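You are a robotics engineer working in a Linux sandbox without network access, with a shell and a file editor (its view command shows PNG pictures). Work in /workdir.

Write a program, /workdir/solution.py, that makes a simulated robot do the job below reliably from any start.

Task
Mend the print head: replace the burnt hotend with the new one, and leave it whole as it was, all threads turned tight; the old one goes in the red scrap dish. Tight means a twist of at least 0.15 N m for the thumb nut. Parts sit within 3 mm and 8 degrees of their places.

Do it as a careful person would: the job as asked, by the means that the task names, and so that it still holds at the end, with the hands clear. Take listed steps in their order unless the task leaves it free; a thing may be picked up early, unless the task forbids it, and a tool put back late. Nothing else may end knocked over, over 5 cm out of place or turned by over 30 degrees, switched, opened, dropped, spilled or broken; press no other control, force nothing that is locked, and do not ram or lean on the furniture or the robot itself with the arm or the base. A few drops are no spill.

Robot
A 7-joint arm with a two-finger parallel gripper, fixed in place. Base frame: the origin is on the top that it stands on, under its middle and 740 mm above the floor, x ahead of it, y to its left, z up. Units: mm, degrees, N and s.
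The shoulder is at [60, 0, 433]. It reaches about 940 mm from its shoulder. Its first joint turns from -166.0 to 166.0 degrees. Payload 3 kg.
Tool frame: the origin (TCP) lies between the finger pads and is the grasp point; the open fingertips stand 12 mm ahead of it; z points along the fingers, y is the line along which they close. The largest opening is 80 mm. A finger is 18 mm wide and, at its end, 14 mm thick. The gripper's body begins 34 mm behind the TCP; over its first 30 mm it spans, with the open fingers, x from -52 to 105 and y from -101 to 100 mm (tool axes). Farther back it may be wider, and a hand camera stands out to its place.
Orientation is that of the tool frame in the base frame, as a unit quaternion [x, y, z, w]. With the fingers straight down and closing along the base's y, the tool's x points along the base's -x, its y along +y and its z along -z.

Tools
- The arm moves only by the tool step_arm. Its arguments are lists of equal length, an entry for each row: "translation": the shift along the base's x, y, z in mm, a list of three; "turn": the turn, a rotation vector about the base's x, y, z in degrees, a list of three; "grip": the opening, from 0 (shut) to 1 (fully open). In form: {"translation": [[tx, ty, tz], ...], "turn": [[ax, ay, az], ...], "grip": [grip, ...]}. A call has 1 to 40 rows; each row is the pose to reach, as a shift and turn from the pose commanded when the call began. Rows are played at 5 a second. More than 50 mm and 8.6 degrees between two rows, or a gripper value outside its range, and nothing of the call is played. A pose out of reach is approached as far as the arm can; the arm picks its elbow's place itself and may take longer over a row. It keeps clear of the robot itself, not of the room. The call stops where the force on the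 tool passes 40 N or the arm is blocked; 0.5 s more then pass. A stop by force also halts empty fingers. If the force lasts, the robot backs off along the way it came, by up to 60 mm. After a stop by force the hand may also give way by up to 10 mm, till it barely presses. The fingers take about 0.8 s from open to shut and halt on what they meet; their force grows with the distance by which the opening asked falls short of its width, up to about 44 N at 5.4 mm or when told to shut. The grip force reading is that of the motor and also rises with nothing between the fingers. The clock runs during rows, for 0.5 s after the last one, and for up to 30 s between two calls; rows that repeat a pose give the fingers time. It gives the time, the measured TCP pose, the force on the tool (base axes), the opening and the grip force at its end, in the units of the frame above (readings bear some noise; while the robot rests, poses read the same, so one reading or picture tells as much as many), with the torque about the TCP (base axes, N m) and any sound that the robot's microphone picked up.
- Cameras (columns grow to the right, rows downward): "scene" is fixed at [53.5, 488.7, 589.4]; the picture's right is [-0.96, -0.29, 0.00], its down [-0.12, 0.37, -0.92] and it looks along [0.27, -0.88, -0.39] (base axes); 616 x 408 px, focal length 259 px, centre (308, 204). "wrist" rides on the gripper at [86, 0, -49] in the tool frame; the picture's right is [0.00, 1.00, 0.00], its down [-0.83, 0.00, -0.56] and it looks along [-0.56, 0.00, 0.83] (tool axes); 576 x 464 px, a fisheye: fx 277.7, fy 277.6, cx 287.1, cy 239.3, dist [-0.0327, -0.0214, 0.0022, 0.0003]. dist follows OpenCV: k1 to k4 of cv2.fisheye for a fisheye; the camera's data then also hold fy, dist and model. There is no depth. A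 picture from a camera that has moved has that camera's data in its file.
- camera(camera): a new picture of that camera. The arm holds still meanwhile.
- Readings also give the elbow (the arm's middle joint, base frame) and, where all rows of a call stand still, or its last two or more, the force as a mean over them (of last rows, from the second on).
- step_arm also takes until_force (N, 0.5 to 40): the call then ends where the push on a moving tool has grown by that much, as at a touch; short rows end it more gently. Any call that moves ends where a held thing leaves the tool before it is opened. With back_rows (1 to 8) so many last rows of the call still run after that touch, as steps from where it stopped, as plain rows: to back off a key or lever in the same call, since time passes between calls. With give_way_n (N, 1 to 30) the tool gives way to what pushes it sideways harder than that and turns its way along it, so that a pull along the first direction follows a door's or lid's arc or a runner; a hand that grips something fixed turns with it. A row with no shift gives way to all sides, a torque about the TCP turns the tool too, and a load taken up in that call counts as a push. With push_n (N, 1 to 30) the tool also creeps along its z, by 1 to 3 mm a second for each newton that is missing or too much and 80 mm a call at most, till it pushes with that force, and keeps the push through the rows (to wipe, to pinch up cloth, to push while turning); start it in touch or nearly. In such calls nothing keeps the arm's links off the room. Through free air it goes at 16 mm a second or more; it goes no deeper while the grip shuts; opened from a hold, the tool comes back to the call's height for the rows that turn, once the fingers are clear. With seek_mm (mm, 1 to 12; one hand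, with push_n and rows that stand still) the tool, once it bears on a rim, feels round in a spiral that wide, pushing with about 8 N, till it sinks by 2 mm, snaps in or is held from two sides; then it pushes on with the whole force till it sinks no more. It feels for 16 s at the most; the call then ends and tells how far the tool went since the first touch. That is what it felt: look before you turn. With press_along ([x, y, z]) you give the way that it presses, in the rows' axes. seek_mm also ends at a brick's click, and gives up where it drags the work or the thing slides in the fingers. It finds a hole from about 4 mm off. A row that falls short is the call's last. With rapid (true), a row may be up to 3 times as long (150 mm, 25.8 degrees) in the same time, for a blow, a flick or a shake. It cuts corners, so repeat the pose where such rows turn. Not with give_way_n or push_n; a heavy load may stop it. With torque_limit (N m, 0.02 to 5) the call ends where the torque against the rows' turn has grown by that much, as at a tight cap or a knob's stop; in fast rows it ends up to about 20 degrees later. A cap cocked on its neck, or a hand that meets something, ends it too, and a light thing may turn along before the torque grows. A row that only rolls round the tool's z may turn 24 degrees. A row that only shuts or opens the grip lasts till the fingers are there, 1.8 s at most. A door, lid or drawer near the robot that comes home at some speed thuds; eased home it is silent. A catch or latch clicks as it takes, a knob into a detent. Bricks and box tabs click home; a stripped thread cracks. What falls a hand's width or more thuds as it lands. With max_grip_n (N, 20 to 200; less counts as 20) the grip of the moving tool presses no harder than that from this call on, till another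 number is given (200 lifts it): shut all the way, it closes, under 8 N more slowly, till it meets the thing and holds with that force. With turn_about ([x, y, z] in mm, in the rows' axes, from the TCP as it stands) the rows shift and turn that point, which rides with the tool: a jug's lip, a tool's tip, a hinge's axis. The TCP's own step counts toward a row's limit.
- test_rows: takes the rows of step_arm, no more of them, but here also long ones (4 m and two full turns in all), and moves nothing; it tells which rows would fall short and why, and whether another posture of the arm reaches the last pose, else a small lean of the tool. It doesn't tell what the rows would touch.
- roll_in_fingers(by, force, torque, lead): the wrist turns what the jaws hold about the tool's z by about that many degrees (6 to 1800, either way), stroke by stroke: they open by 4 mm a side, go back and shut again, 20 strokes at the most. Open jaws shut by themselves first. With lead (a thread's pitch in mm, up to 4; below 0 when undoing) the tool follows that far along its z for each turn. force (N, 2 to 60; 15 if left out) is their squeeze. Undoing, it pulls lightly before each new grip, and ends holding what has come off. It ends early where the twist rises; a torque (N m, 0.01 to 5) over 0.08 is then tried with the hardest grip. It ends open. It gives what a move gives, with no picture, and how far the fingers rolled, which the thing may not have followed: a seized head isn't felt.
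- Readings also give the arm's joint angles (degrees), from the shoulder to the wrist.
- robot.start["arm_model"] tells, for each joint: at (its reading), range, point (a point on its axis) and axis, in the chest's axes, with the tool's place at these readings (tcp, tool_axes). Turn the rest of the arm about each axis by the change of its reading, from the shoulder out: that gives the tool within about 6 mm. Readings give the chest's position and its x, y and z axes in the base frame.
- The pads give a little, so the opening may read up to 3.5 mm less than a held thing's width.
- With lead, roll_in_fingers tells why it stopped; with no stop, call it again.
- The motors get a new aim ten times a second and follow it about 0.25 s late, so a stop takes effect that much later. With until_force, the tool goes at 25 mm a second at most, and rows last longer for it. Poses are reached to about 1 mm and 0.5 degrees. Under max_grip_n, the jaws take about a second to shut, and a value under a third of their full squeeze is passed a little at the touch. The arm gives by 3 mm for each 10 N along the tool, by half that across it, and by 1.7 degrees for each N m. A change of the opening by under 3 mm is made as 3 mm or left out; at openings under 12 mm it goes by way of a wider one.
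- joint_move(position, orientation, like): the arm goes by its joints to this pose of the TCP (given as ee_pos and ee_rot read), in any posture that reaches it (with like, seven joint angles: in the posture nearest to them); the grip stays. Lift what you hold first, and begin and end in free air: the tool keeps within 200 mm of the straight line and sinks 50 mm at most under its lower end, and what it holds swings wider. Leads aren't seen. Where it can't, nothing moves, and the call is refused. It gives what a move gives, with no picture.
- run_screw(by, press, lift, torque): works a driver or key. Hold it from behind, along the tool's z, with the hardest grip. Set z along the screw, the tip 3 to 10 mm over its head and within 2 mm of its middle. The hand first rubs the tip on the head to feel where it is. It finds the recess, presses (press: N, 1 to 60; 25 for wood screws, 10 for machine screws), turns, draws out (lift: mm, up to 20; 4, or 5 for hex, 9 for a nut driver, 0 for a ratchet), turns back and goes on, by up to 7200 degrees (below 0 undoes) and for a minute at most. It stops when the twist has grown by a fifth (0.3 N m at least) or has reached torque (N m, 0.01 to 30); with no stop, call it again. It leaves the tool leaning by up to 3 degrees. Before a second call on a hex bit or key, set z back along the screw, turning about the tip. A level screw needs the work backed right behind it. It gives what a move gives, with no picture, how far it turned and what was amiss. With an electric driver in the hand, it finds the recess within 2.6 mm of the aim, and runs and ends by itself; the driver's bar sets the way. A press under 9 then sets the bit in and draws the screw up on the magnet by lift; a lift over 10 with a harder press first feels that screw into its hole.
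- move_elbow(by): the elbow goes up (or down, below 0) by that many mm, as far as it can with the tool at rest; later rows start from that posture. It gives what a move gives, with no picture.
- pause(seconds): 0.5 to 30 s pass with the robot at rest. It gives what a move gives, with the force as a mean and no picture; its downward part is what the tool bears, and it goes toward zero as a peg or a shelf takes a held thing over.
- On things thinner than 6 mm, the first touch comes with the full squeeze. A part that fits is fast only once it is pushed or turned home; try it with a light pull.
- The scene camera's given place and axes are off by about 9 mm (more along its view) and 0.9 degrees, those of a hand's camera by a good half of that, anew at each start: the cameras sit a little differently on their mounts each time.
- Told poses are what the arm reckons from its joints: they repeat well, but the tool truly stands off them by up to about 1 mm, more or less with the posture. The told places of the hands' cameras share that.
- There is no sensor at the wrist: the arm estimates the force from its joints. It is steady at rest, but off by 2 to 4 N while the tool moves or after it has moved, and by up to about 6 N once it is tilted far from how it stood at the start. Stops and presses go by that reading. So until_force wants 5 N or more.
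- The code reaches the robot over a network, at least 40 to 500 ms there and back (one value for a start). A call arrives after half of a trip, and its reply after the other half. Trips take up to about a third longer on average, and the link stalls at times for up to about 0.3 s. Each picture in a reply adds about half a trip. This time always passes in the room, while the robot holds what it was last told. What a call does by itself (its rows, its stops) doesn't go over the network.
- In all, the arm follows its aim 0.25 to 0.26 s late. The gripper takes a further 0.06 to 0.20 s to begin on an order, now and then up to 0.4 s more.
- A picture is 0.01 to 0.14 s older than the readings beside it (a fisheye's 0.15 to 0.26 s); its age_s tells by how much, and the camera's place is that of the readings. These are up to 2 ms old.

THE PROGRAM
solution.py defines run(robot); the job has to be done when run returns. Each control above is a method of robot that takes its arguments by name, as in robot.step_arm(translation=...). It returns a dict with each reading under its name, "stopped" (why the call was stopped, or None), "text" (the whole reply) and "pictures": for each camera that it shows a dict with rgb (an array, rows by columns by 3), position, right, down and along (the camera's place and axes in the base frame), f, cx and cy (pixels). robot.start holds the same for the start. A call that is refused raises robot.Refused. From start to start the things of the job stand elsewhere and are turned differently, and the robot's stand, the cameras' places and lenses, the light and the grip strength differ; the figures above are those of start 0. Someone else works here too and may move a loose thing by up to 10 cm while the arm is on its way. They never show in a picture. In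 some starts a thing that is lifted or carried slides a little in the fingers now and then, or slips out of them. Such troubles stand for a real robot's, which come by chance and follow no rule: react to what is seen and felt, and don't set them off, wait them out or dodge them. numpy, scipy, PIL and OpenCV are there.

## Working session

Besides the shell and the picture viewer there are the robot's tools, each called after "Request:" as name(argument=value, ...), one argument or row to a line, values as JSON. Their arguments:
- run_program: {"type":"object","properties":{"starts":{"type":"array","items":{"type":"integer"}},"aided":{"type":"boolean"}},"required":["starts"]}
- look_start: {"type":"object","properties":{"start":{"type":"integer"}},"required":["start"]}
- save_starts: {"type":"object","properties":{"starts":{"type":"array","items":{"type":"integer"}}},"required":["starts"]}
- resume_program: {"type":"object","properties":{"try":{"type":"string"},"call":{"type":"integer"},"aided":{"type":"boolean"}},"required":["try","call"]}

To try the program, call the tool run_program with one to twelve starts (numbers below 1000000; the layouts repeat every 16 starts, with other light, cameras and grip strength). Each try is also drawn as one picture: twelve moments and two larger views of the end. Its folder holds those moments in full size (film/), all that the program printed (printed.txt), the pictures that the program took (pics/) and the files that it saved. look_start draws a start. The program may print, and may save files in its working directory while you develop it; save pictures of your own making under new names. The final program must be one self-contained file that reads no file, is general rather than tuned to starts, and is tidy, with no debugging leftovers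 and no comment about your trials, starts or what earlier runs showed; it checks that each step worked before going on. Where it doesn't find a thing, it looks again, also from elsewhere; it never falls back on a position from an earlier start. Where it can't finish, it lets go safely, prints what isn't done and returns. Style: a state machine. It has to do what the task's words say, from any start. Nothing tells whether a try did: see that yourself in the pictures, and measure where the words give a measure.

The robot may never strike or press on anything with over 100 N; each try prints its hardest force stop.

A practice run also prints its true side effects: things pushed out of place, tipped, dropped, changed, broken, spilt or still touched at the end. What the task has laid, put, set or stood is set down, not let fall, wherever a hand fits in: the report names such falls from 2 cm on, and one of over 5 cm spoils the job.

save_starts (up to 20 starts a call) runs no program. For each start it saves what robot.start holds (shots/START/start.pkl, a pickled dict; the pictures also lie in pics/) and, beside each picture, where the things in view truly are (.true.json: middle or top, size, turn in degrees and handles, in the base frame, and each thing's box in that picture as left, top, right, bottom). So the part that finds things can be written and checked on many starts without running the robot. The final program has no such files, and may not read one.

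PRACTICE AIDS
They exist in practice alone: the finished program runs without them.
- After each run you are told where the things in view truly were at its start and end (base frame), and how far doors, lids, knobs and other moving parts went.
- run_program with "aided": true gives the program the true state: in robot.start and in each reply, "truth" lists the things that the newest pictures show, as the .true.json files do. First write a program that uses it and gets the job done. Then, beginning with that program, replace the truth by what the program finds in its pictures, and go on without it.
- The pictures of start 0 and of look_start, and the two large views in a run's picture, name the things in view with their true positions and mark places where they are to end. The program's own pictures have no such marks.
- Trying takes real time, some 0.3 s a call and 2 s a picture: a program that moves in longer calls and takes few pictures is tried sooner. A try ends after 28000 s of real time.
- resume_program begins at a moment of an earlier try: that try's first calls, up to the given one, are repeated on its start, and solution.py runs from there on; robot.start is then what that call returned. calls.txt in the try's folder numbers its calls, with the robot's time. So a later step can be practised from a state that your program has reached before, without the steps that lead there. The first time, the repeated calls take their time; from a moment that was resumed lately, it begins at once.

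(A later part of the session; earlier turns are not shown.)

View /workdir/view/wrist1.png

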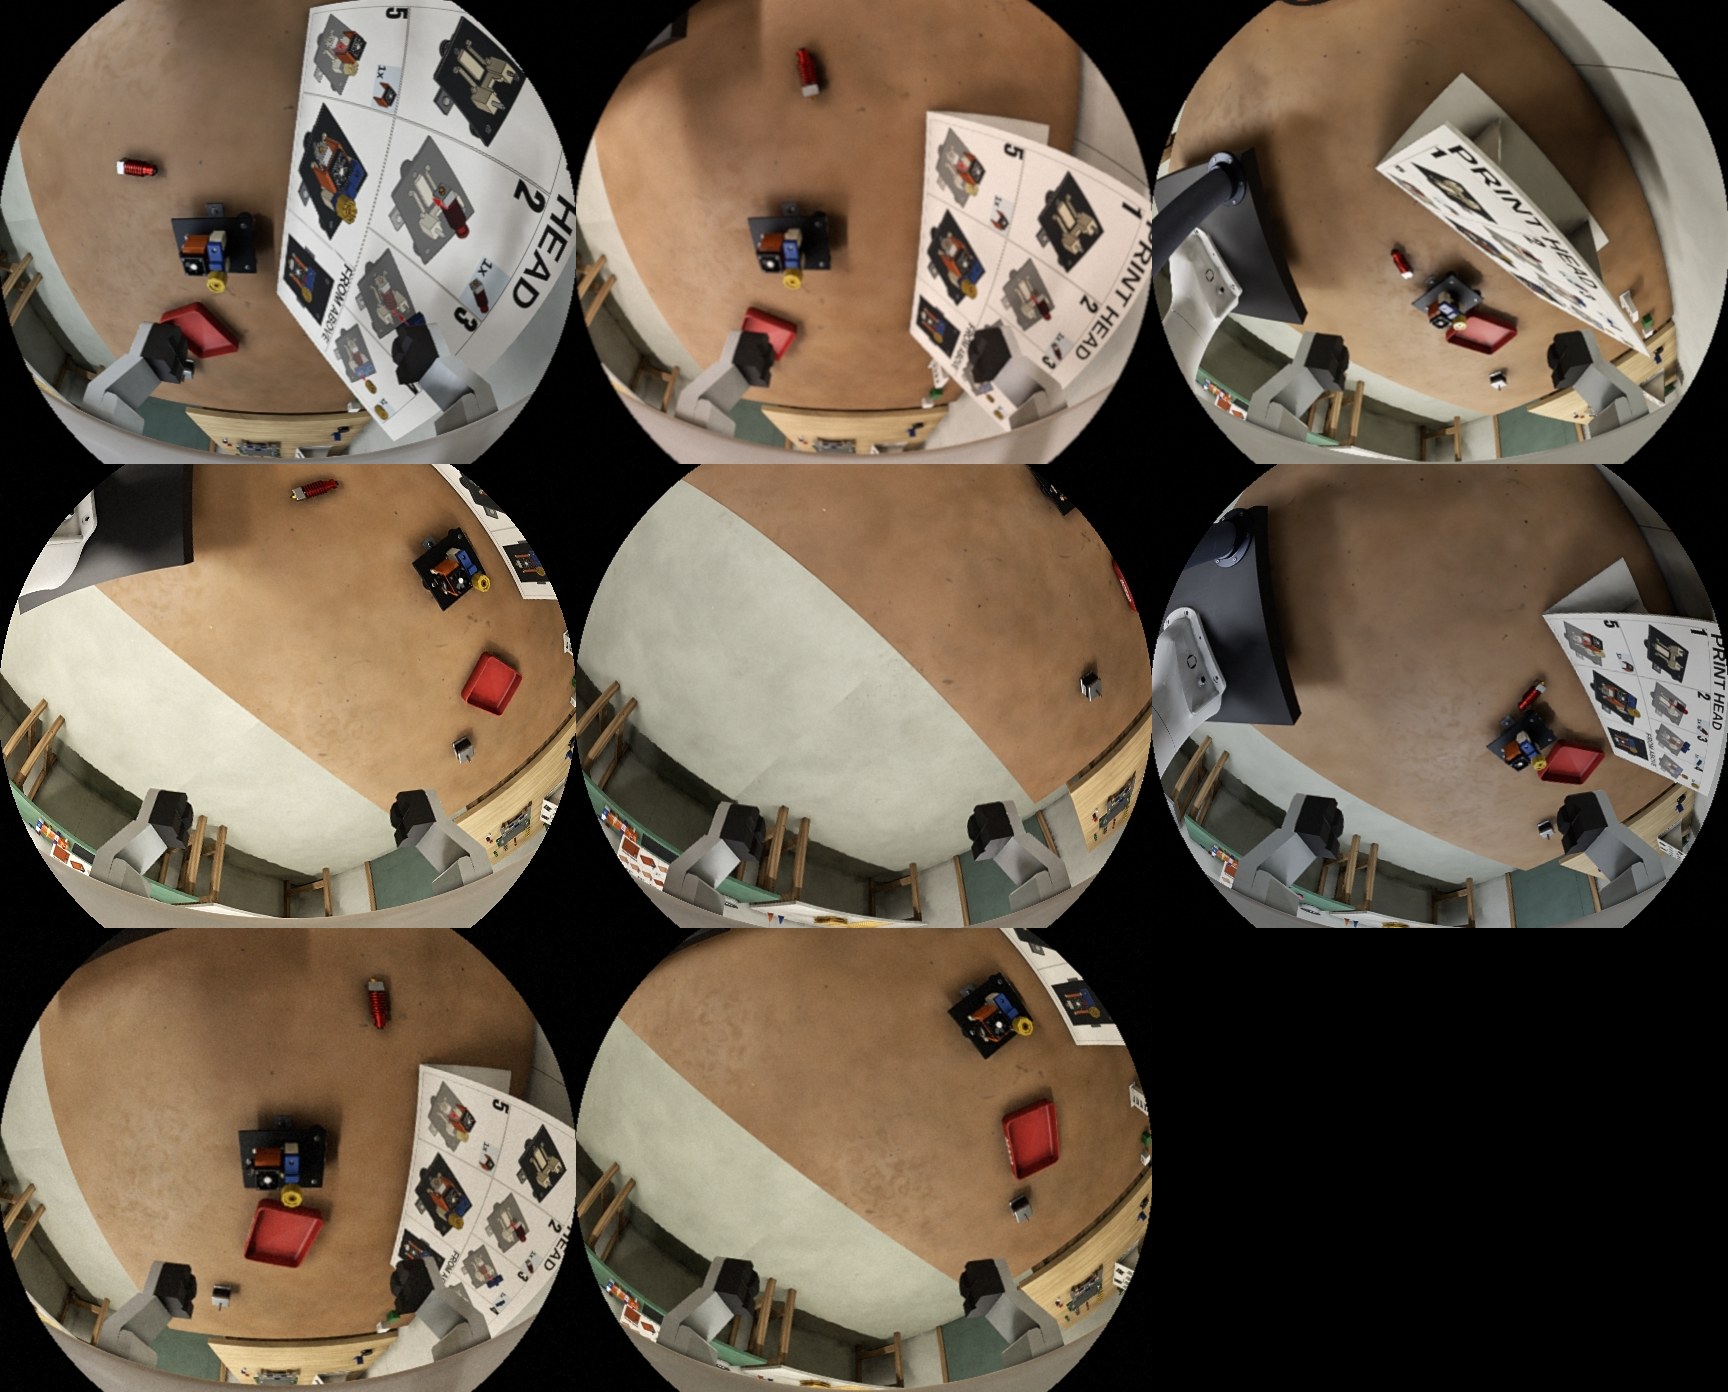

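Request:
save_starts(
  starts=[7,23,39,16,17,18,19,20,21,22,24,25,26,27,28,29,30,31],
)

```text
shots/7: start.pkl, pics/000_scene.true.json, pics/000_wrist.true.json
shots/23: start.pkl, pics/000_scene.true.json, pics/000_wrist.true.json
shots/39: start.pkl, pics/000_scene.true.json, pics/000_wrist.true.json
shots/16: start.pkl, pics/000_scene.true.json, pics/000_wrist.true.json
shots/17: start.pkl, pics/000_scene.true.json, pics/000_wrist.true.json
shots/18: start.pkl, pics/000_scene.true.json, pics/000_wrist.true.json
shots/19: start.pkl, pics/000_scene.true.json, pics/000_wrist.true.json
shots/20: start.pkl, pics/000_scene.true.json, pics/000_wrist.true.json
shots/21: start.pkl, pics/000_scene.true.json, pics/000_wrist.true.json
shots/22: start.pkl, pics/000_scene.true.json, pics/000_wrist.true.json
shots/24: start.pkl, pics/000_scene.true.json, pics/000_wrist.true.json
shots/25: start.pkl, pics/000_scene.true.json, pics/000_wrist.true.json
shots/26: start.pkl, pics/000_scene.true.json, pics/000_wrist.true.json
shots/27: start.pkl, pics/000_scene.true.json, pics/000_wrist.true.json
shots/28: start.pkl, pics/000_scene.true.json, pics/000_wrist.true.json
shots/29: start.pkl, pics/000_scene.true.json, pics/000_wrist.true.json
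shots/30: start.pkl, pics/000_scene.true.json, pics/000_wrist.true.json
shots/31: start.pkl, pics/000_scene.true.json, pics/000_wrist.true.json
```

```bash
cd /workdir; python3 -c "
import pickle,numpy as np,cv2,os
for s in sorted(map(int,os.listdir('shots'))):
    d=pickle.load(open(f'shots/{s}/start.pkl','rb'))
    print(s,[(c,float(round(p['rgb'].mean(),1)),int(p['rgb'].max())) for c,p in d['pictures'].items()], d['ee_pos'], d['pictures']['scene']['position'])
"
```

```text
0 [('scene', 118.8, 255), ('wrist', 92.2, 186)] [456.3, -224.8, 272.8] [ 53.5 488.7 589.4]
1 [('scene', 114.1, 255), ('wrist', 97.3, 255)] [163.3, 452.5, 275.1] [393.3 505.2 584.8]
2 [('scene', 108.6, 255), ('wrist', 71.5, 211)] [495.2, 86.0, 377.3] [  57.4 -491.2  588.8]
3 [('scene', 113.1, 255), ('wrist', 96.1, 255)] [-79.1, 512.7, 314.7] [392.  652.9 584.8]
4 [('scene', 98.1, 255), ('wrist', 91.1, 219)] [304.6, 329.5, 311.7] [ 56.3 645.9 584. ]
5 [('scene', 117.4, 251), ('wrist', 99.4, 244)] [200.7, 475.3, 268.4] [ 393.4 -492.7  586.2]
6 [('scene', 136.0, 255), ('wrist', 136.4, 255)] [280.2, 433.1, 353.8] [221.5 644.9 582.7]
7 [('scene', 1.4, 12), ('wrist', 1.0, 6)] [72.4, 386.8, 364.4] [220.7 645.8 742.3]
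8 [('scene', 125.3, 255), ('wrist', 106.7, 255)] [466.8, 308.5, 285.0] [  47.9 -640.3  746.3]
9 [('scene', 153.2, 255), ('wrist', 111.0, 251)] [317.6, 410.9, 294.9] [ 395.3 -490.7  747. ]
10 [('scene', 123.0, 246), ('wrist', 98.5, 255)] [-171.1, 489.1, 356.1] [391.4 650.9 584.9]
11 [('scene', 129.1, 255), ('wrist', 121.1, 255)] [213.4, 330.2, 351.2] [ 393.3 -489.9  750.2]
12 [('scene', 101.1, 255), ('wrist', 112.8, 255)] [428.5, 228.2, 344.7] [220.3 498.7 741.7]
13 [('scene', 96.5, 202), ('wrist', 82.1, 230)] [-23.2, 452.4, 367.9] [395.1 506.7 744.6]
14 [('scene', 126.9, 255), ('wrist', 98.2, 251)] [344.1, 262.7, 295.3] [ 395.7 -491.2  746.1]
15 [('scene', 100.8, 255), ('wrist', 98.5, 246)] [370.1, 384.5, 362.3] [ 57.1 650.7 743.7]
16 [('scene', 97.7, 255), ('wrist', 84.0, 224)] [460.6, -151.2, 323.3] [ 53.6 490.1 587.1]
17 [('scene', 120.5, 255), ('wrist', 103.3, 255)] [178.4, 408.3, 309.8] [ 402.3 -487.5  592.6]
18 [('scene', 113.3, 255), ('wrist', 93.3, 249)] [180.5, 371.2, 298.4] [400.6 494.8 742.7]
19 [('scene', 128.3, 255), ('wrist', 126.5, 255)] [74.1, 374.3, 353.2] [391.1 500.2 585.2]
20 [('scene', 141.3, 255), ('wrist', 102.8, 255)] [2.5, 521.5, 352.0] [392.  647.  584.8]
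21 [('scene', 129.6, 255), ('wrist', 102.6, 203)] [337.6, 435.6, 270.7] [ 54.3 499.9 742.3]
22 [('scene', 127.3, 255), ('wrist', 94.2, 255)] [-164.5, 481.9, 290.5] [391.9 499.6 584.4]
23 [('scene', 100.9, 255), ('wrist', 101.3, 230)] [346.3, 380.9, 343.6] [ 401.5 -637.5  751.9]
24 [('scene', 136.3, 255), ('wrist', 121.1, 255)] [267.8, 386.9, 344.2] [  46.9 -640.5  746.4]
25 [('scene', 128.8, 255), ('wrist', 94.4, 230)] [431.1, 112.7, 348.8] [ 218.9 -491.9  744.6]
26 [('scene', 136.0, 255), ('wrist', 121.0, 243)] [483.0, 283.8, 299.7] [221.1 495.9 742.4]
27 [('scene', 131.5, 255), ('wrist', 116.6, 255)] [-138.3, 464.9, 372.9] [391.2 499.8 585.1]
28 [('scene', 148.4, 255), ('wrist', 106.3, 222)] [269.5, 423.0, 319.7] [ 53.8 501.8 582.3]
29 [('scene', 148.1, 255), ('wrist', 113.8, 255)] [224.0, 442.5, 317.3] [398.9 647.  742. ]
30 [('scene', 108.0, 255), ('wrist', 104.1, 255)] [173.8, 453.9, 292.1] [ 222.2 -638.7  748.8]
31 [('scene', 106.8, 254), ('wrist', 105.8, 255)] [155.8, 383.5, 318.6] [ 406.  -639.7  589.8]
39 [('scene', 132.8, 255), ('wrist', 90.5, 255)] [4.5, 452.5, 307.5] [215.4 648.4 582.6]
```

```bash
mkdir -p /workdir/dev; cd /workdir/dev; cat > base.py <<'E'
import numpy as np, cv2, pickle
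from scipy.spatial.transform import Rotation as Rot
np.set_printoptions(precision=2, suppress=True, linewidth=200)
CAM_P=np.array([86.,0,-49]); CAM_R=np.array([[0,1,0],[-.829,0,-.559],[-.559,0,.829]]).T
def down(yaw):
    return Rot.from_euler('z',yaw,degrees=True)*Rot.from_quat([0,1,0,0])
class Arm:
    def __init__(s,robot):
        s.r=robot; s.last=robot.start; s.p=np.array(robot.start['ee_pos'],float); s.R=Rot.from_quat(robot.start['ee_rot']); s.g=min(1,robot.start['width']/80); s.n=0; s.log=[]
    def show(s,tag,r):
        s.last=r
        print(tag,'t',r.get('clock'),'p',r.get('ee_pos'),'cmd',s.p,'yaw',np.round((Rot.from_quat(r['ee_rot'])*down(0).inv()).as_rotvec(degrees=True),1),'F',r.get('ft_force'),'M',r.get('moment'),'w',r.get('width'),'gf',r.get('grip_force'),'J7',r['joint angles'][6],'stop',r.get('stopped'), 'snd' if 'sound' in r.get('text','') else '', [k for k in r.get('pictures',{})])
    def go(s,p=None,R=None,g=None,step=40,astep=8,hold=0,tag='go',**kw):
        p=s.p if p is None else np.array(p,float); R=s.R if R is None else R; g=s.g if g is None else g
        d=p-s.p; rv=(R*s.R.inv()).as_rotvec(degrees=True)
        n=int(max(1,np.ceil(np.linalg.norm(d)/step),np.ceil(np.linalg.norm(rv)/astep)))
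        f=[(i+1)/n for i in range(n)]+[1]*hold
        assert len(f)<=40,len(f)
        r=s.r.step_arm(translation=[(d*k).tolist() for k in f],turn=[(rv*k).tolist() for k in f],grip=[float(g)]*len(f),**kw)
        s.g=g
        if r['stopped'] or 'push_n' in kw: s.sync(r); print(r['text'])
        else: s.p=p; s.R=R
        s.show(tag,r); return r
    def sync(s,r):
        s.p=np.array(r['ee_pos'],float); s.R=Rot.from_quat(r['ee_rot'])
    def pic(s,name=None,cam='wrist'):
        r=s.r.camera(camera=cam); p=r['pictures'][cam]
        d=dict(p); d['ee_pos']=r.get('ee_pos',s.last['ee_pos']); d['ee_rot']=r.get('ee_rot',s.last['ee_rot']); d['truth']=r.get('truth'); d['width']=r.get('width')
        name=name or f'{s.n:02d}'; s.n+=1
        pickle.dump(d,open(f'v_{name}.pkl','wb'))
        return d
def cam_pose(eye,target,right):
    a=np.array(target,float)-eye; a/=np.linalg.norm(a); r=np.array(right,float); r-=a*(r@a); r/=np.linalg.norm(r)
    C=np.array([r,np.cross(a,r),a]).T
    R=C@CAM_R.T
    return np.array(eye)-R@CAM_P, Rot.from_matrix(R)
def thing(r,name):
    t=r['truth']
    if isinstance(t,dict): 
        t=t.get('things',t)
    for k in t:
        if k['name']==name: return k
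E
cat > e1.py <<'E'
def run(robot):
    a=Arm(robot)
    print(robot.start['truth'])
    c=np.array([450,244,60.])
    r=a.go([450,244,250],down(0))
    print(r['text']); print(r.keys())
    a.pic('h0')
    for yaw in (0,90,-90,45,-45):
        R=down(yaw)
        eye_dir=R.apply([.559,0,-.829])
        for dist in (130,):
            p=c+eye_dir*dist-R.apply(CAM_P)
            a.go(p+[0,0,30],R); a.go(p,R); a.pic(f'h{yaw}_{dist}'); a.go(p+[0,0,30],R)
    # leaflet
    a.go([450,200,280],down(90))
    L=np.array([514,559,133.]); 
    for dx,dz in ((0,0),(-110,50),(110,50),(-110,-50),(110,-50),(0,-50),(0,50)):
        ex=np.array([np.cos(.12),np.sin(.12),0]); ey=np.array([-ex[1],ex[0],0])
        tgt=L+ex*dx+[0,0,dz]+ey*(-20+dz*.45)
        n=-ey*.82+np.array([0,0,.57])
        eye=tgt+n*(300 if (dx,dz)==(0,0) else 175)
        p,R=cam_pose(eye,tgt,-ex)
        print(p,R.apply([0,0,1]))
        a.go(p,R); a.pic(f'L{dx}_{dz}')
E
cat base.py e1.py > ../solution.py
```

```text
(no output)
```

Request:
run_program(
  starts=[14],
  aided=true,
)

```text
start 14: the program ran to its end; ended at 50 s after 37 calls; force stops 0; side effects: none; picture: runs/004_start14/film.png
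truly, at the start (base frame, mm): new hotend middle [241.0, 370.0, 11.0], turned -80.0 degrees; hotend clamp middle [450.0, 268.0, 67.0], turned 0.0 degrees; thumb nut middle [470.0, 268.0, 78.0], turned 0.0 degrees; fan duct middle [450.0, 239.0, 55.0], turned 0.0 degrees; burnt hotend middle [450.0, 244.0, 50.0], turned 0.0 degrees; red scrap dish inside top [617.0, 251.0, 4.0], turned -17.0 degrees; leaflet middle [514.0, 559.0, 133.0], turned 7.0 degrees; red scrap dish middle [617.0, 251.0, 14.0], turned -17.0 degrees
truly, at the end (base frame, mm): new hotend middle [241.0, 370.0, 11.0], turned -80.0 degrees; hotend clamp middle [450.0, 268.0, 67.0], turned 0.0 degrees; thumb nut middle [470.0, 268.0, 78.0], turned 0.0 degrees; fan duct middle [450.0, 239.0, 55.0], turned 0.0 degrees; burnt hotend middle [450.0, 244.0, 50.0], turned 0.0 degrees; red scrap dish inside top [617.0, 251.0, 4.0], turned -17.0 degrees; leaflet middle [514.0, 559.0, 133.0], turned 7.0 degrees; red scrap dish middle [617.0, 251.0, 14.0], turned -17.0 degrees; temperature tower middle [830.0, 547.0, 34.0], turned -8.0 degrees
 253.43 148.77] yaw [ 0.1  0.  45.3] F [0.1, 1.5, 0.0] M [-0.05, -0.03, 0.08] w 80.1 gf 0.1 J7 -8.1 stop None  []
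go t 23.1 p [459.4, 253.4, 119.4] cmd [459.43 253.43 118.77] yaw [ 0.2  0.1 45. ] F [0.2, 2.8, 0.0] M [-0.3, 0.14, -0.05] w 80.1 gf 0.0 J7 -6.9 stop None  []
go t 24.3 p [458.6, 253.3, 149.0] cmd [459.43 253.43 148.77] yaw [ 0.1 -0.1 45. ] F [0.3, 1.2, -0.5] M [-0.05, 0.01, -0.06] w 80.1 gf 0.1 J7 -7.7 stop None  []
go t 27.5 p [458.8, 234.0, 148.8] cmd [459.43 234.57 148.77] yaw [  0.2  -0.1 -45.2] F [0.6, 0.5, 0.3] M [0.09, 0.18, 0.05] w 80.1 gf 0.1 J7 65.8 stop None  []
go t 28.4 p [459.5, 234.1, 118.7] cmd [459.43 234.57 118.77] yaw [  0.   0. -45.] F [1.2, 1.6, 0.1] M [-0.12, 0.21, -0.07] w 80.1 gf 0.0 J7 63.9 stop None  []
go t 29.7 p [459.5, 234.5, 149.4] cmd [459.43 234.57 148.77] yaw [  0.   0. -45.] F [0.9, 2.5, -0.1] M [-0.2, 0.19, -0.11] w 80.1 gf 0.0 J7 65.8 stop None  []
go t 33.8 p [449.6, 199.9, 280.2] cmd [450. 200. 280.] yaw [-0.  -0.3 90.2] F [1.1, 0.7, -0.4] M [0.06, 0.09, -0.09] w 80.1 gf 0.2 J7 -63.1 stop None  []
[534.13 392.1  289.42] [-0.04  0.36 -0.93]
go t 35.8 p [534.1, 392.1, 290.0] cmd [534.13 392.1  289.42] yaw [ 18.  -15.5  95.9] F [-0.6, 0.4, -0.2] M [0.11, -0.08, -0.03] w 80.1 gf 0.0 J7 -83.3 stop None  []
[409.95 503.03 268.17] [-0.04  0.36 -0.93]
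go t 37.8 p [409.4, 502.8, 267.3] cmd [409.95 503.03 268.17] yaw [ 17.8 -15.6  95.9] F [1.8, 0.7, 0.4] M [0.01, 0.16, 0.1] w 80.1 gf 0.1 J7 -67.0 stop None  []
[628.37 529.37 268.17] [-0.04  0.36 -0.93]
go t 40.1 p [627.9, 528.9, 268.0] cmd [628.37 529.37 268.17] yaw [ 18.1 -15.4  95.9] F [0.2, 0.0, -0.5] M [0.18, 0.02, 0.02] w 80.1 gf 0.0 J7 -69.8 stop None  []
[415.34 458.35 168.17] [-0.04  0.36 -0.93]
go t 42.5 p [415.1, 457.9, 168.1] cmd [415.34 458.35 168.17] yaw [ 17.8 -16.1  95.8] F [0.4, 1.1, 0.6] M [0.01, 0.02, 0.05] w 80.1 gf 0.1 J7 -81.6 stop None  []
[633.76 484.69 168.17] [-0.04  0.36 -0.93]
go t 45.5 p [633.4, 484.6, 167.8] cmd [633.76 484.69 168.17] yaw [ 18.  -15.9  95.8] F [0.4, 0.1, 0.7] M [0.04, 0.13, -0.01] w 80.1 gf 0.1 J7 -77.9 stop None  []
[524.55 471.52 168.17] [-0.04  0.36 -0.93]
go t 47.2 p [524.1, 471.6, 168.6] cmd [524.55 471.52 168.17] yaw [ 17.8 -16.1  95.8] F [1.3, 1.0, 1.0] M [0.06, 0.19, 0.06] w 80.1 gf 0.0 J7 -80.4 stop None  []
[519.16 516.2  268.17] [-0.04  0.36 -0.93]
go t 49.6 p [519.1, 515.3, 267.7] cmd [519.16 516.2  268.17] yaw [ 18.  -15.9  95.8] F [1.3, 2.1, -0.2] M [-0.13, 0.21, -0.08] w 80.1 gf 0.1 J7 -69.6 stop None  []
```

```bash
cd /workdir; ls -R runs/004_start14 | head -80; head -c 3500 runs/004_start14/printed.txt; head -20 runs/004_start14/calls.txt
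```

```text
runs/004_start14:
calls.txt
film
film.png
pics
printed.txt
solution.py
v_L-110_-50.pkl
v_L-110_50.pkl
v_L0_-50.pkl
v_L0_0.pkl
v_L0_50.pkl
v_L110_-50.pkl
v_L110_50.pkl
v_h-45_130.pkl
v_h-90_130.pkl
v_h0.pkl
v_h0_130.pkl
v_h45_130.pkl
v_h90_130.pkl

runs/004_start14/film:
00_0s.png
01_5s.png
02_10s.png
03_10s.png
04_16s.png
05_22s.png
06_27s.png
07_34s.png
08_40s.png
09_40s.png
10_46s.png
11_50s.png

runs/004_start14/pics:
000_scene.json
000_scene.png
000_wrist.json
000_wrist.png
002_wrist.json
002_wrist.png
005_wrist.json
005_wrist.png
010_wrist.json
010_wrist.png
016_wrist.json
016_wrist.png
021_wrist.json
021_wrist.png
026_wrist.json
026_wrist.png
031_wrist.json
031_wrist.png
033_wrist.json
033_wrist.png
036_wrist.json
036_wrist.png
038_wrist.json
038_wrist.png
041_wrist.json
041_wrist.png
043_wrist.json
043_wrist.png
045_wrist.json
045_wrist.png
[{'name': 'new hotend', 'centre': [241.0, 370.0, 11.0], 'size': [22.0, 68.0, 22.0], 'yaw': -80.0, 'tilt': 0, 'foot_top_z': [0.0, 22.0]}, {'name': 'hotend clamp', 'centre': [450.0, 268.0, 67.0], 'size': [56.0, 16.0, 17.0], 'yaw': 0.0, 'tilt': 0, 'foot_top_z': [58.0, 75.0]}, {'name': 'thumb nut', 'centre': [470.0, 268.0, 78.0], 'size': [24.0, 24.0, 20.0], 'yaw': 0.0, 'tilt': 0, 'foot_top_z': [68.0, 88.0]}, {'name': 'fan duct', 'centre': [450.0, 239.0, 55.0], 'size': [41.0, 30.0, 42.0], 'yaw': 0.0, 'tilt': 0, 'foot_top_z': [34.0, 76.0]}, {'name': 'burnt hotend', 'centre': [450.0, 244.0, 50.0], 'size': [22.0, 68.0, 22.0], 'yaw': 0.0, 'tilt': 0, 'foot_top_z': [39.0, 61.0]}, {'name': 'red scrap dish inside', 'top': [617.0, 251.0, 4.0], 'size': [126.0, 96.0], 'yaw': -17.0}, {'name': 'leaflet', 'centre': [514.0, 559.0, 133.0], 'size': [420.0, 193.0, 265.0], 'yaw': 7.0, 'tilt': 0, 'foot_top_z': [0.0, 265.0]}, {'name': 'red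 scrap dish', 'centre': [617.0, 251.0, 14.0], 'size': [140.0, 110.0, 28.0], 'yaw': -17.0, 'tilt': 0, 'foot_top_z': [0.0, 28.0]}]
go t 1.3 p [450.5, 243.6, 249.5] cmd [450. 244. 250.] yaw [ 0.1  0.2 -0.1] F [0.2, 1.0, 1.1] M [-0.07, 0.07, -0.13] w 80.1 gf 0.1 J7 31.4 stop None  []
clock: 1.3
ee_pos: [450.5, 243.6, 249.5]
ee_rot: [0.001, 1.0, 0.001, -0.002]
ft_force: [0.2, 1.0, 1.1]
moment: [-0.07, 0.07, -0.13]
width: 80.1
grip_force: 0.1
joint angles: [36.0, 3.9, -4.0, 145.0, 0.8, 31.2, 31.4]
elbow: [146.9, 56.0, 743.1]
joints allow a turn about the tool's z of: [80.0, -240.0]
chest position: [0.0, -0.2, 433.0]
chest axes: [[1.0, 0.0, 0.0], [0.0, 1.0, 0.0], [0.0, 0.0, 1.0]]
dict_keys(['stopped', 'text', 'clock', 'ee_pos', 'ee_rot', 'ft_force', 'moment', 'width', 'grip_force', 'joint angles', 'elbow', "joints allow a turn about the tool's z of", 'chest position', 'chest axes', 'truth', 'pictures'])
go t 2.9 p [463.0, 243.9, 148.4] cmd [463.33 244.   148.77] yaw [ 0.   0.1 -0.1] F [0.1, 1.1, -0.5] M [-0.16, 0.02, -0.06] w 80.1 gf 0.1 J7 28.9 stop None  []
go t 3.9 p [463.2, 244.4, 119.1] cmd [463.33 244.   118.77] yaw [ 0.1  0.  -0.1] F [0.1, -0.2, 1.0] M [0.18, 0.02, -0.08] w 80.1 gf 0.0 J7 28.5 stop None  []
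go t 5.1 p [462.4, 244.2, 149.5] cmd [463.33 244.   148.77] yaw [ 0.1 -0.1 -0.1] F [-0.2, -0.6, -1.4] M [0.12, 0.02, -0.09] w 80.1 gf 0.1 J7 29.0 stop None  []
go t 8.3 p [449.9, 257.8, 148.9] cmd [450.   257.33 148.77] yaw [-0.1 -0.1 90. ] F [-0.4, 0.4, 2.0] M [0.05, -0.08, -0.06] w 80.1 gf 0.1 J7 -43.4 stop None  []
go t 9.2 p [450.2, 257.8, 119.0] cmd [450.   257.33 118.77] yaw [-0.1 -0.1 90. ] F [-0.2, 1.5, 0.6] M [-0.06, -0.11, -0.03] w 80.1 gf 0.0 J7 -40.8 stop None  []
go t 10.5 p [450.0, 257.3, 149.0] cmd [450.   257.33 148.77] yaw [-0.1 -0.1 90. ] F [-0.5, 0.3, -1.4] M [-0.01, 0.01, -0.09] w 80.1 gf 0.1 J7 -43.2 stop None  []
go t 15.9 p [449.9, 230.5, 148.7] cmd [450.   230.67 148.77] yaw [  0.   0. -90.] F [0.1, 2.0, 0.0] M [-0.14, 0.05, 0.02] w 80.1 gf 0.1 J7 102.9 stop None  []
go t 16.8 p [449.8, 230.7, 119.4] cmd [450.   230.67 118.77] yaw [  0.1   0.1 -90. ] F [2.4, 2.8, 1.1] M [-0.24, 0.15, 0.09] w 80.1 gf 0.1 J7 99.4 stop None  []
go t 18.0 p [449.6, 230.4, 148.5] cmd [450.   230.67 148.77] yaw [  0.1   0.1 -90. ] F [0.4, 0.5, -0.3] M [-0.08, -0.07, -0.13] w 80.1 gf 0.1 J7 102.6 stop None  []
go t 22.2 p [459.6, 253.3, 148.6] cmd [459.43 253.43 148.77] yaw [ 0.1  0.  45.3] F [0.1, 1.5, 0.0] M [-0.05, -0.03, 0.08] w 80.1 gf 0.1 J7 -8.1 stop None  []
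go t 23.1 p [459.4, 253.4, 119.4] cmd [459.43 253.43 118.771 1.3 s step_arm
2 1.5 s camera
3 2.9 s step_arm
4 3.9 s step_arm
5 4.1 s camera
6 5.1 s step_arm
7 8.3 s step_arm
8 9.2 s step_arm
9 9.4 s camera
10 10.5 s step_arm
11 15.9 s step_arm
12 16.8 s step_arm
13 17.0 s camera
14 18.0 s step_arm
15 22.2 s step_arm
16 23.1 s step_arm
17 23.3 s camera
18 24.3 s step_arm
19 27.5 s step_arm
20 28.4 s step_arm
```

```bash
cd /workdir; cat > dev/vw.py <<'E'
import numpy as np, cv2, pickle, sys
def proj(pic,P):
    P=np.asarray(P,float)-pic['position']
    x=P@pic['right']; y=P@pic['down']; z=P@pic['along']
    if pic.get('model')=='fisheye':
        r=np.hypot(x,y); th=np.arctan2(r,z); k=pic['dist']; t2=th*th
        td=th*(1+t2*(k[0]+t2*(k[1]+t2*(k[2]+t2*k[3]))))/np.maximum(r,1e-9)
        return np.stack([pic['cx']+pic['f']*x*td,pic['cy']+pic['fy']*y*td],-1)
    return np.stack([pic['cx']+pic['f']*x/z,pic['cy']+pic['f']*y/z],-1)
def plane(pic,o,ex,ey,w,h,s):
    u,v=np.meshgrid((np.arange(int(w*s))+.5)/s-w/2,h/2-(np.arange(int(h*s))+.5)/s)
    P=np.array(o,float)+u[...,None]*np.array(ex)+v[...,None]*np.array(ey)
    m=proj(pic,P).astype(np.float32)
    return cv2.remap(pic['rgb'],m[...,0],m[...,1],cv2.INTER_CUBIC)
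def zoom(pic,P,half=110,s=4,gamma=1):
    u,v=proj(pic,P)
    M=np.array([[s,0,(half-u)*s],[0,s,(half-v)*s]])
    im=cv2.warpAffine(pic['rgb'],M,(2*half*s,2*half*s),flags=cv2.INTER_CUBIC)
    return (255*(im/255.)**gamma).astype(np.uint8)
def load(f): return pickle.load(open(f,'rb'))
def save(n,im): cv2.imwrite(f'/workdir/view/{n}.png',np.ascontiguousarray(im[...,::-1]))
def grid(ims,c):
    ims=list(ims)
    while len(ims)%c: ims.append(ims[0]*0)
    return np.vstack([np.hstack(ims[i:i+c]) for i in range(0,len(ims),c)])
E
cd dev; python3 -c "
from vw import *
d='../runs/004_start14/'
ims=[cv2.resize(load(d+f'v_L{n}.pkl')['rgb'][::-1,::-1],None,fx=1.6,fy=1.6,interpolation=cv2.INTER_CUBIC) for n in ('-110_50','110_50','-110_-50','110_-50')]
save('a',grid(ims,2))
ims=[zoom(load(d+f'v_h{n}_130.pkl'),[450,244,55],130,3,.7) for n in (0,90,-90,45)]
save('b',grid(ims,2))
"
```

```text
(no output)
```

View /workdir/view/a.png

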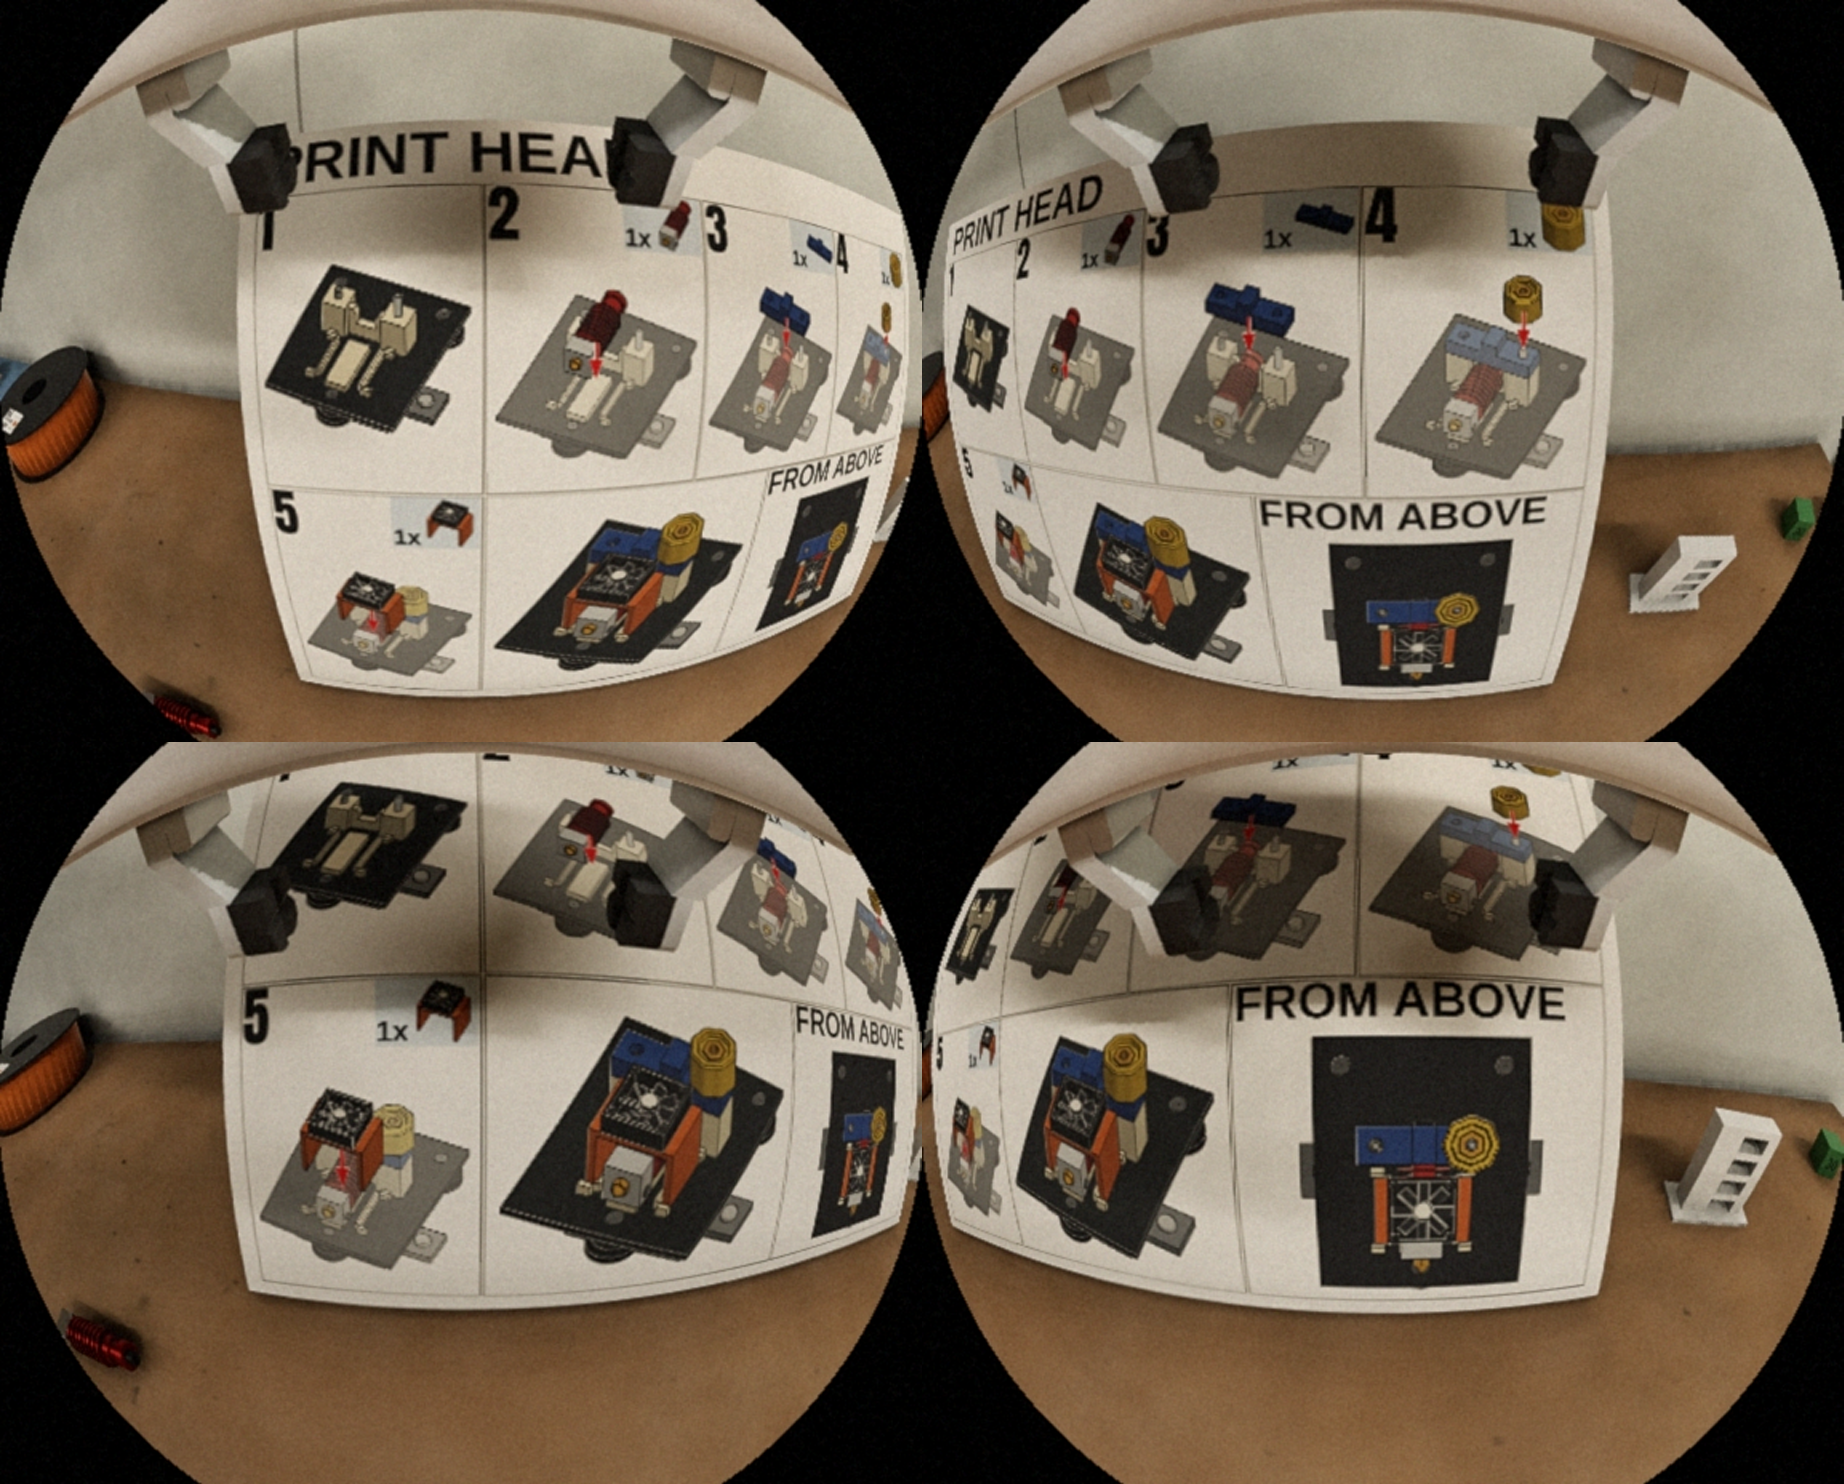

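View /workdir/view/b.png

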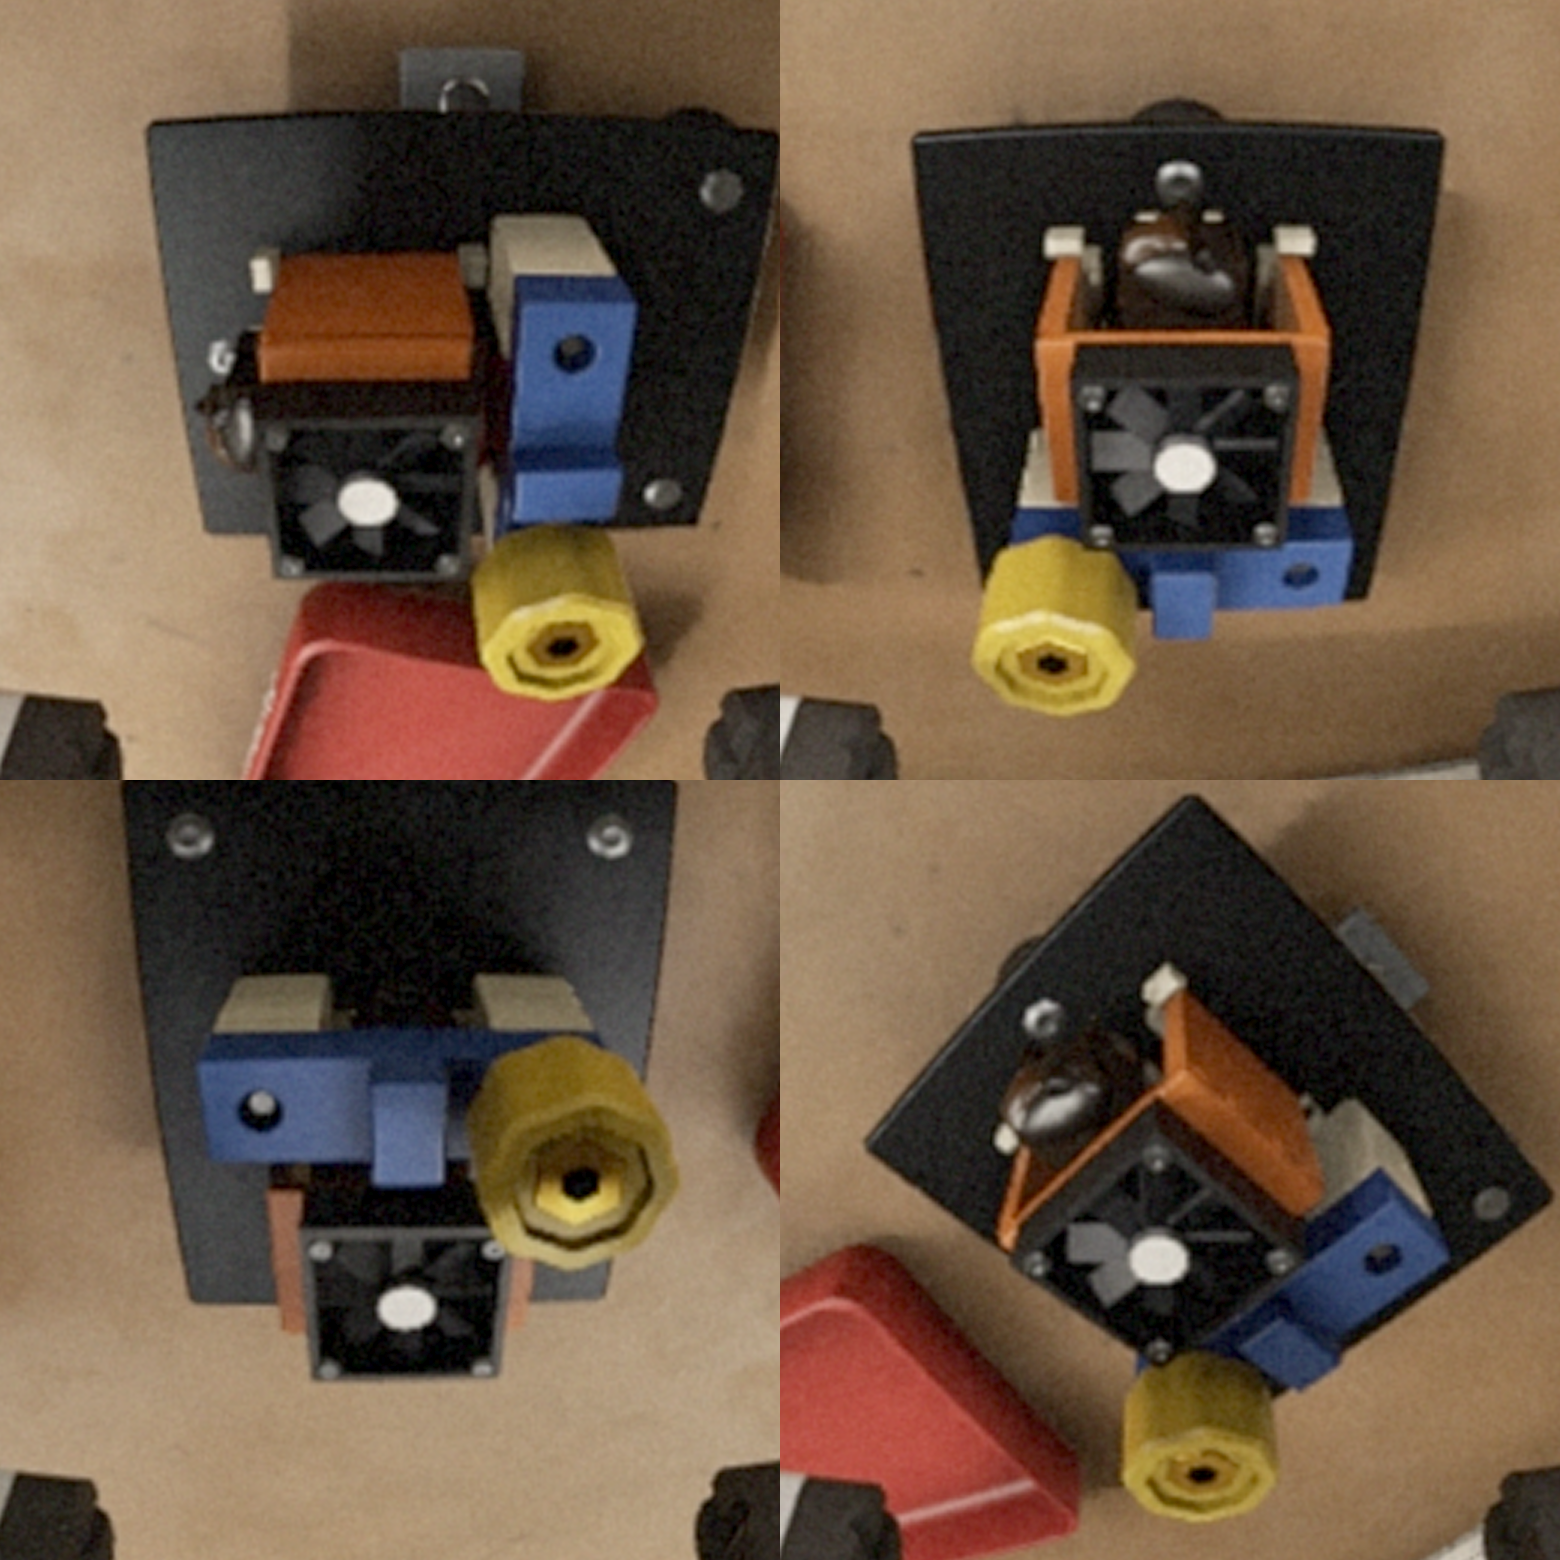

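View /workdir/runs/004_start14/film.png

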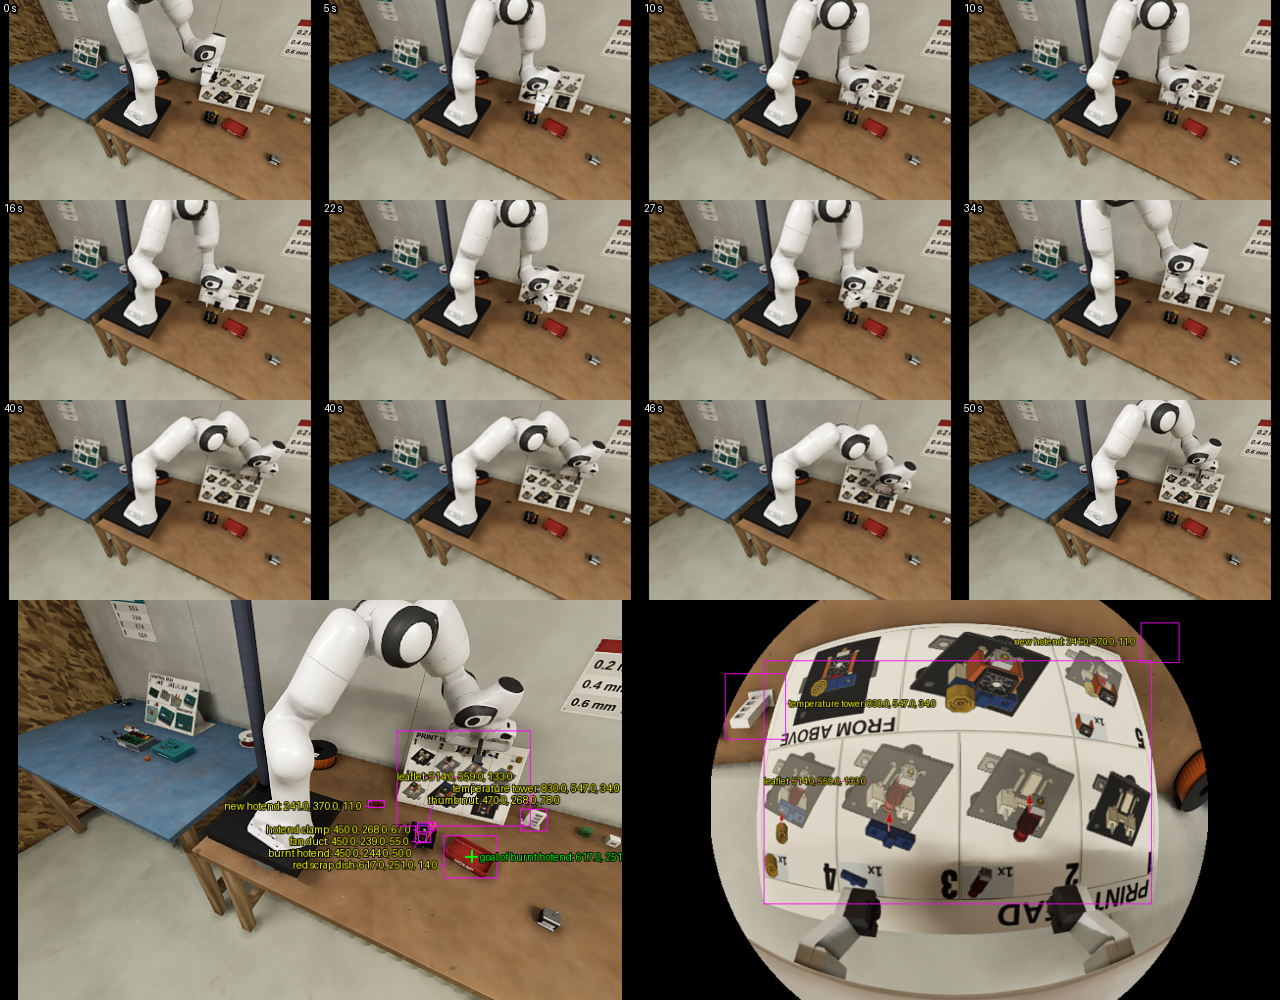

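```bash
cd /workdir/dev; cat >> base.py <<'E'
def fine(a,p,R=None,n=3,tol=.15,**kw):
    p=np.array(p,float); R=a.R if R is None else R
    r=a.go(p,R,**kw)
    for i in range(n):
        e=p-np.array(r['ee_pos'])
        if np.abs(e).max()<tol or r['stopped']: break
        r=a.go(a.p+e,tag='  corr')
    return r
def views(a,c,name,yaws=(90,0,180),dist=120):
    for yaw in yaws:
        R=down(yaw)
        p=np.array(c)+R.apply([.559,0,-.829])*dist-R.apply(CAM_P)
        a.go([a.p[0],a.p[1],max(a.p[2],p[2]+20)]); a.go(p+[0,0,20],R); a.go(p,R,hold=1); a.pic(f'{name}_{yaw}')
    a.go(a.p+[0,0,30])
E
cat > e2.py <<'E'
def run(robot):
    a=Arm(robot)
    O=np.array([450,244,0.])
    a.go(O+[0,-5,160],down(90),g=.72)
    fine(a,O+[0,-5,95]); a.pic('d0')
    fine(a,O+[0,-5,60],step=15); a.pic('d1')
    a.go(g=0,max_grip_n=30,hold=5); a.pic('d2')
    for i in range(8):
        a.go(a.p+[0,0,1.5],hold=2,tag='pull')
    a.go(O+[0,-5,130],step=10); a.pic('d3')
    a.go(O+[-70,-130,130]); a.go(O+[-70,-130,35]); 
    a.go(O+[-70,-130,22],step=2,until_force=6); a.pic('d4')
    a.go(g=.72,hold=2); a.go(a.p+[0,0,110]); a.pic('d5')
    a.go(g=1)
    views(a,O+[0,0,55],'noduct')
    a.go(O+[20,24,130],down(90),g=.5)
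    fine(a,O+[20,24,100]); a.pic('n0')
    fine(a,O+[20,24,84],step=10); a.pic('n1')
    r=robot.roll_in_fingers(by=-360,force=25,lead=-0.8); print(r['text']); print(r['truth']); a.sync(r); a.pic('n2')
E
cat base.py e2.py > ../solution.py
```

```text
(no output)
```

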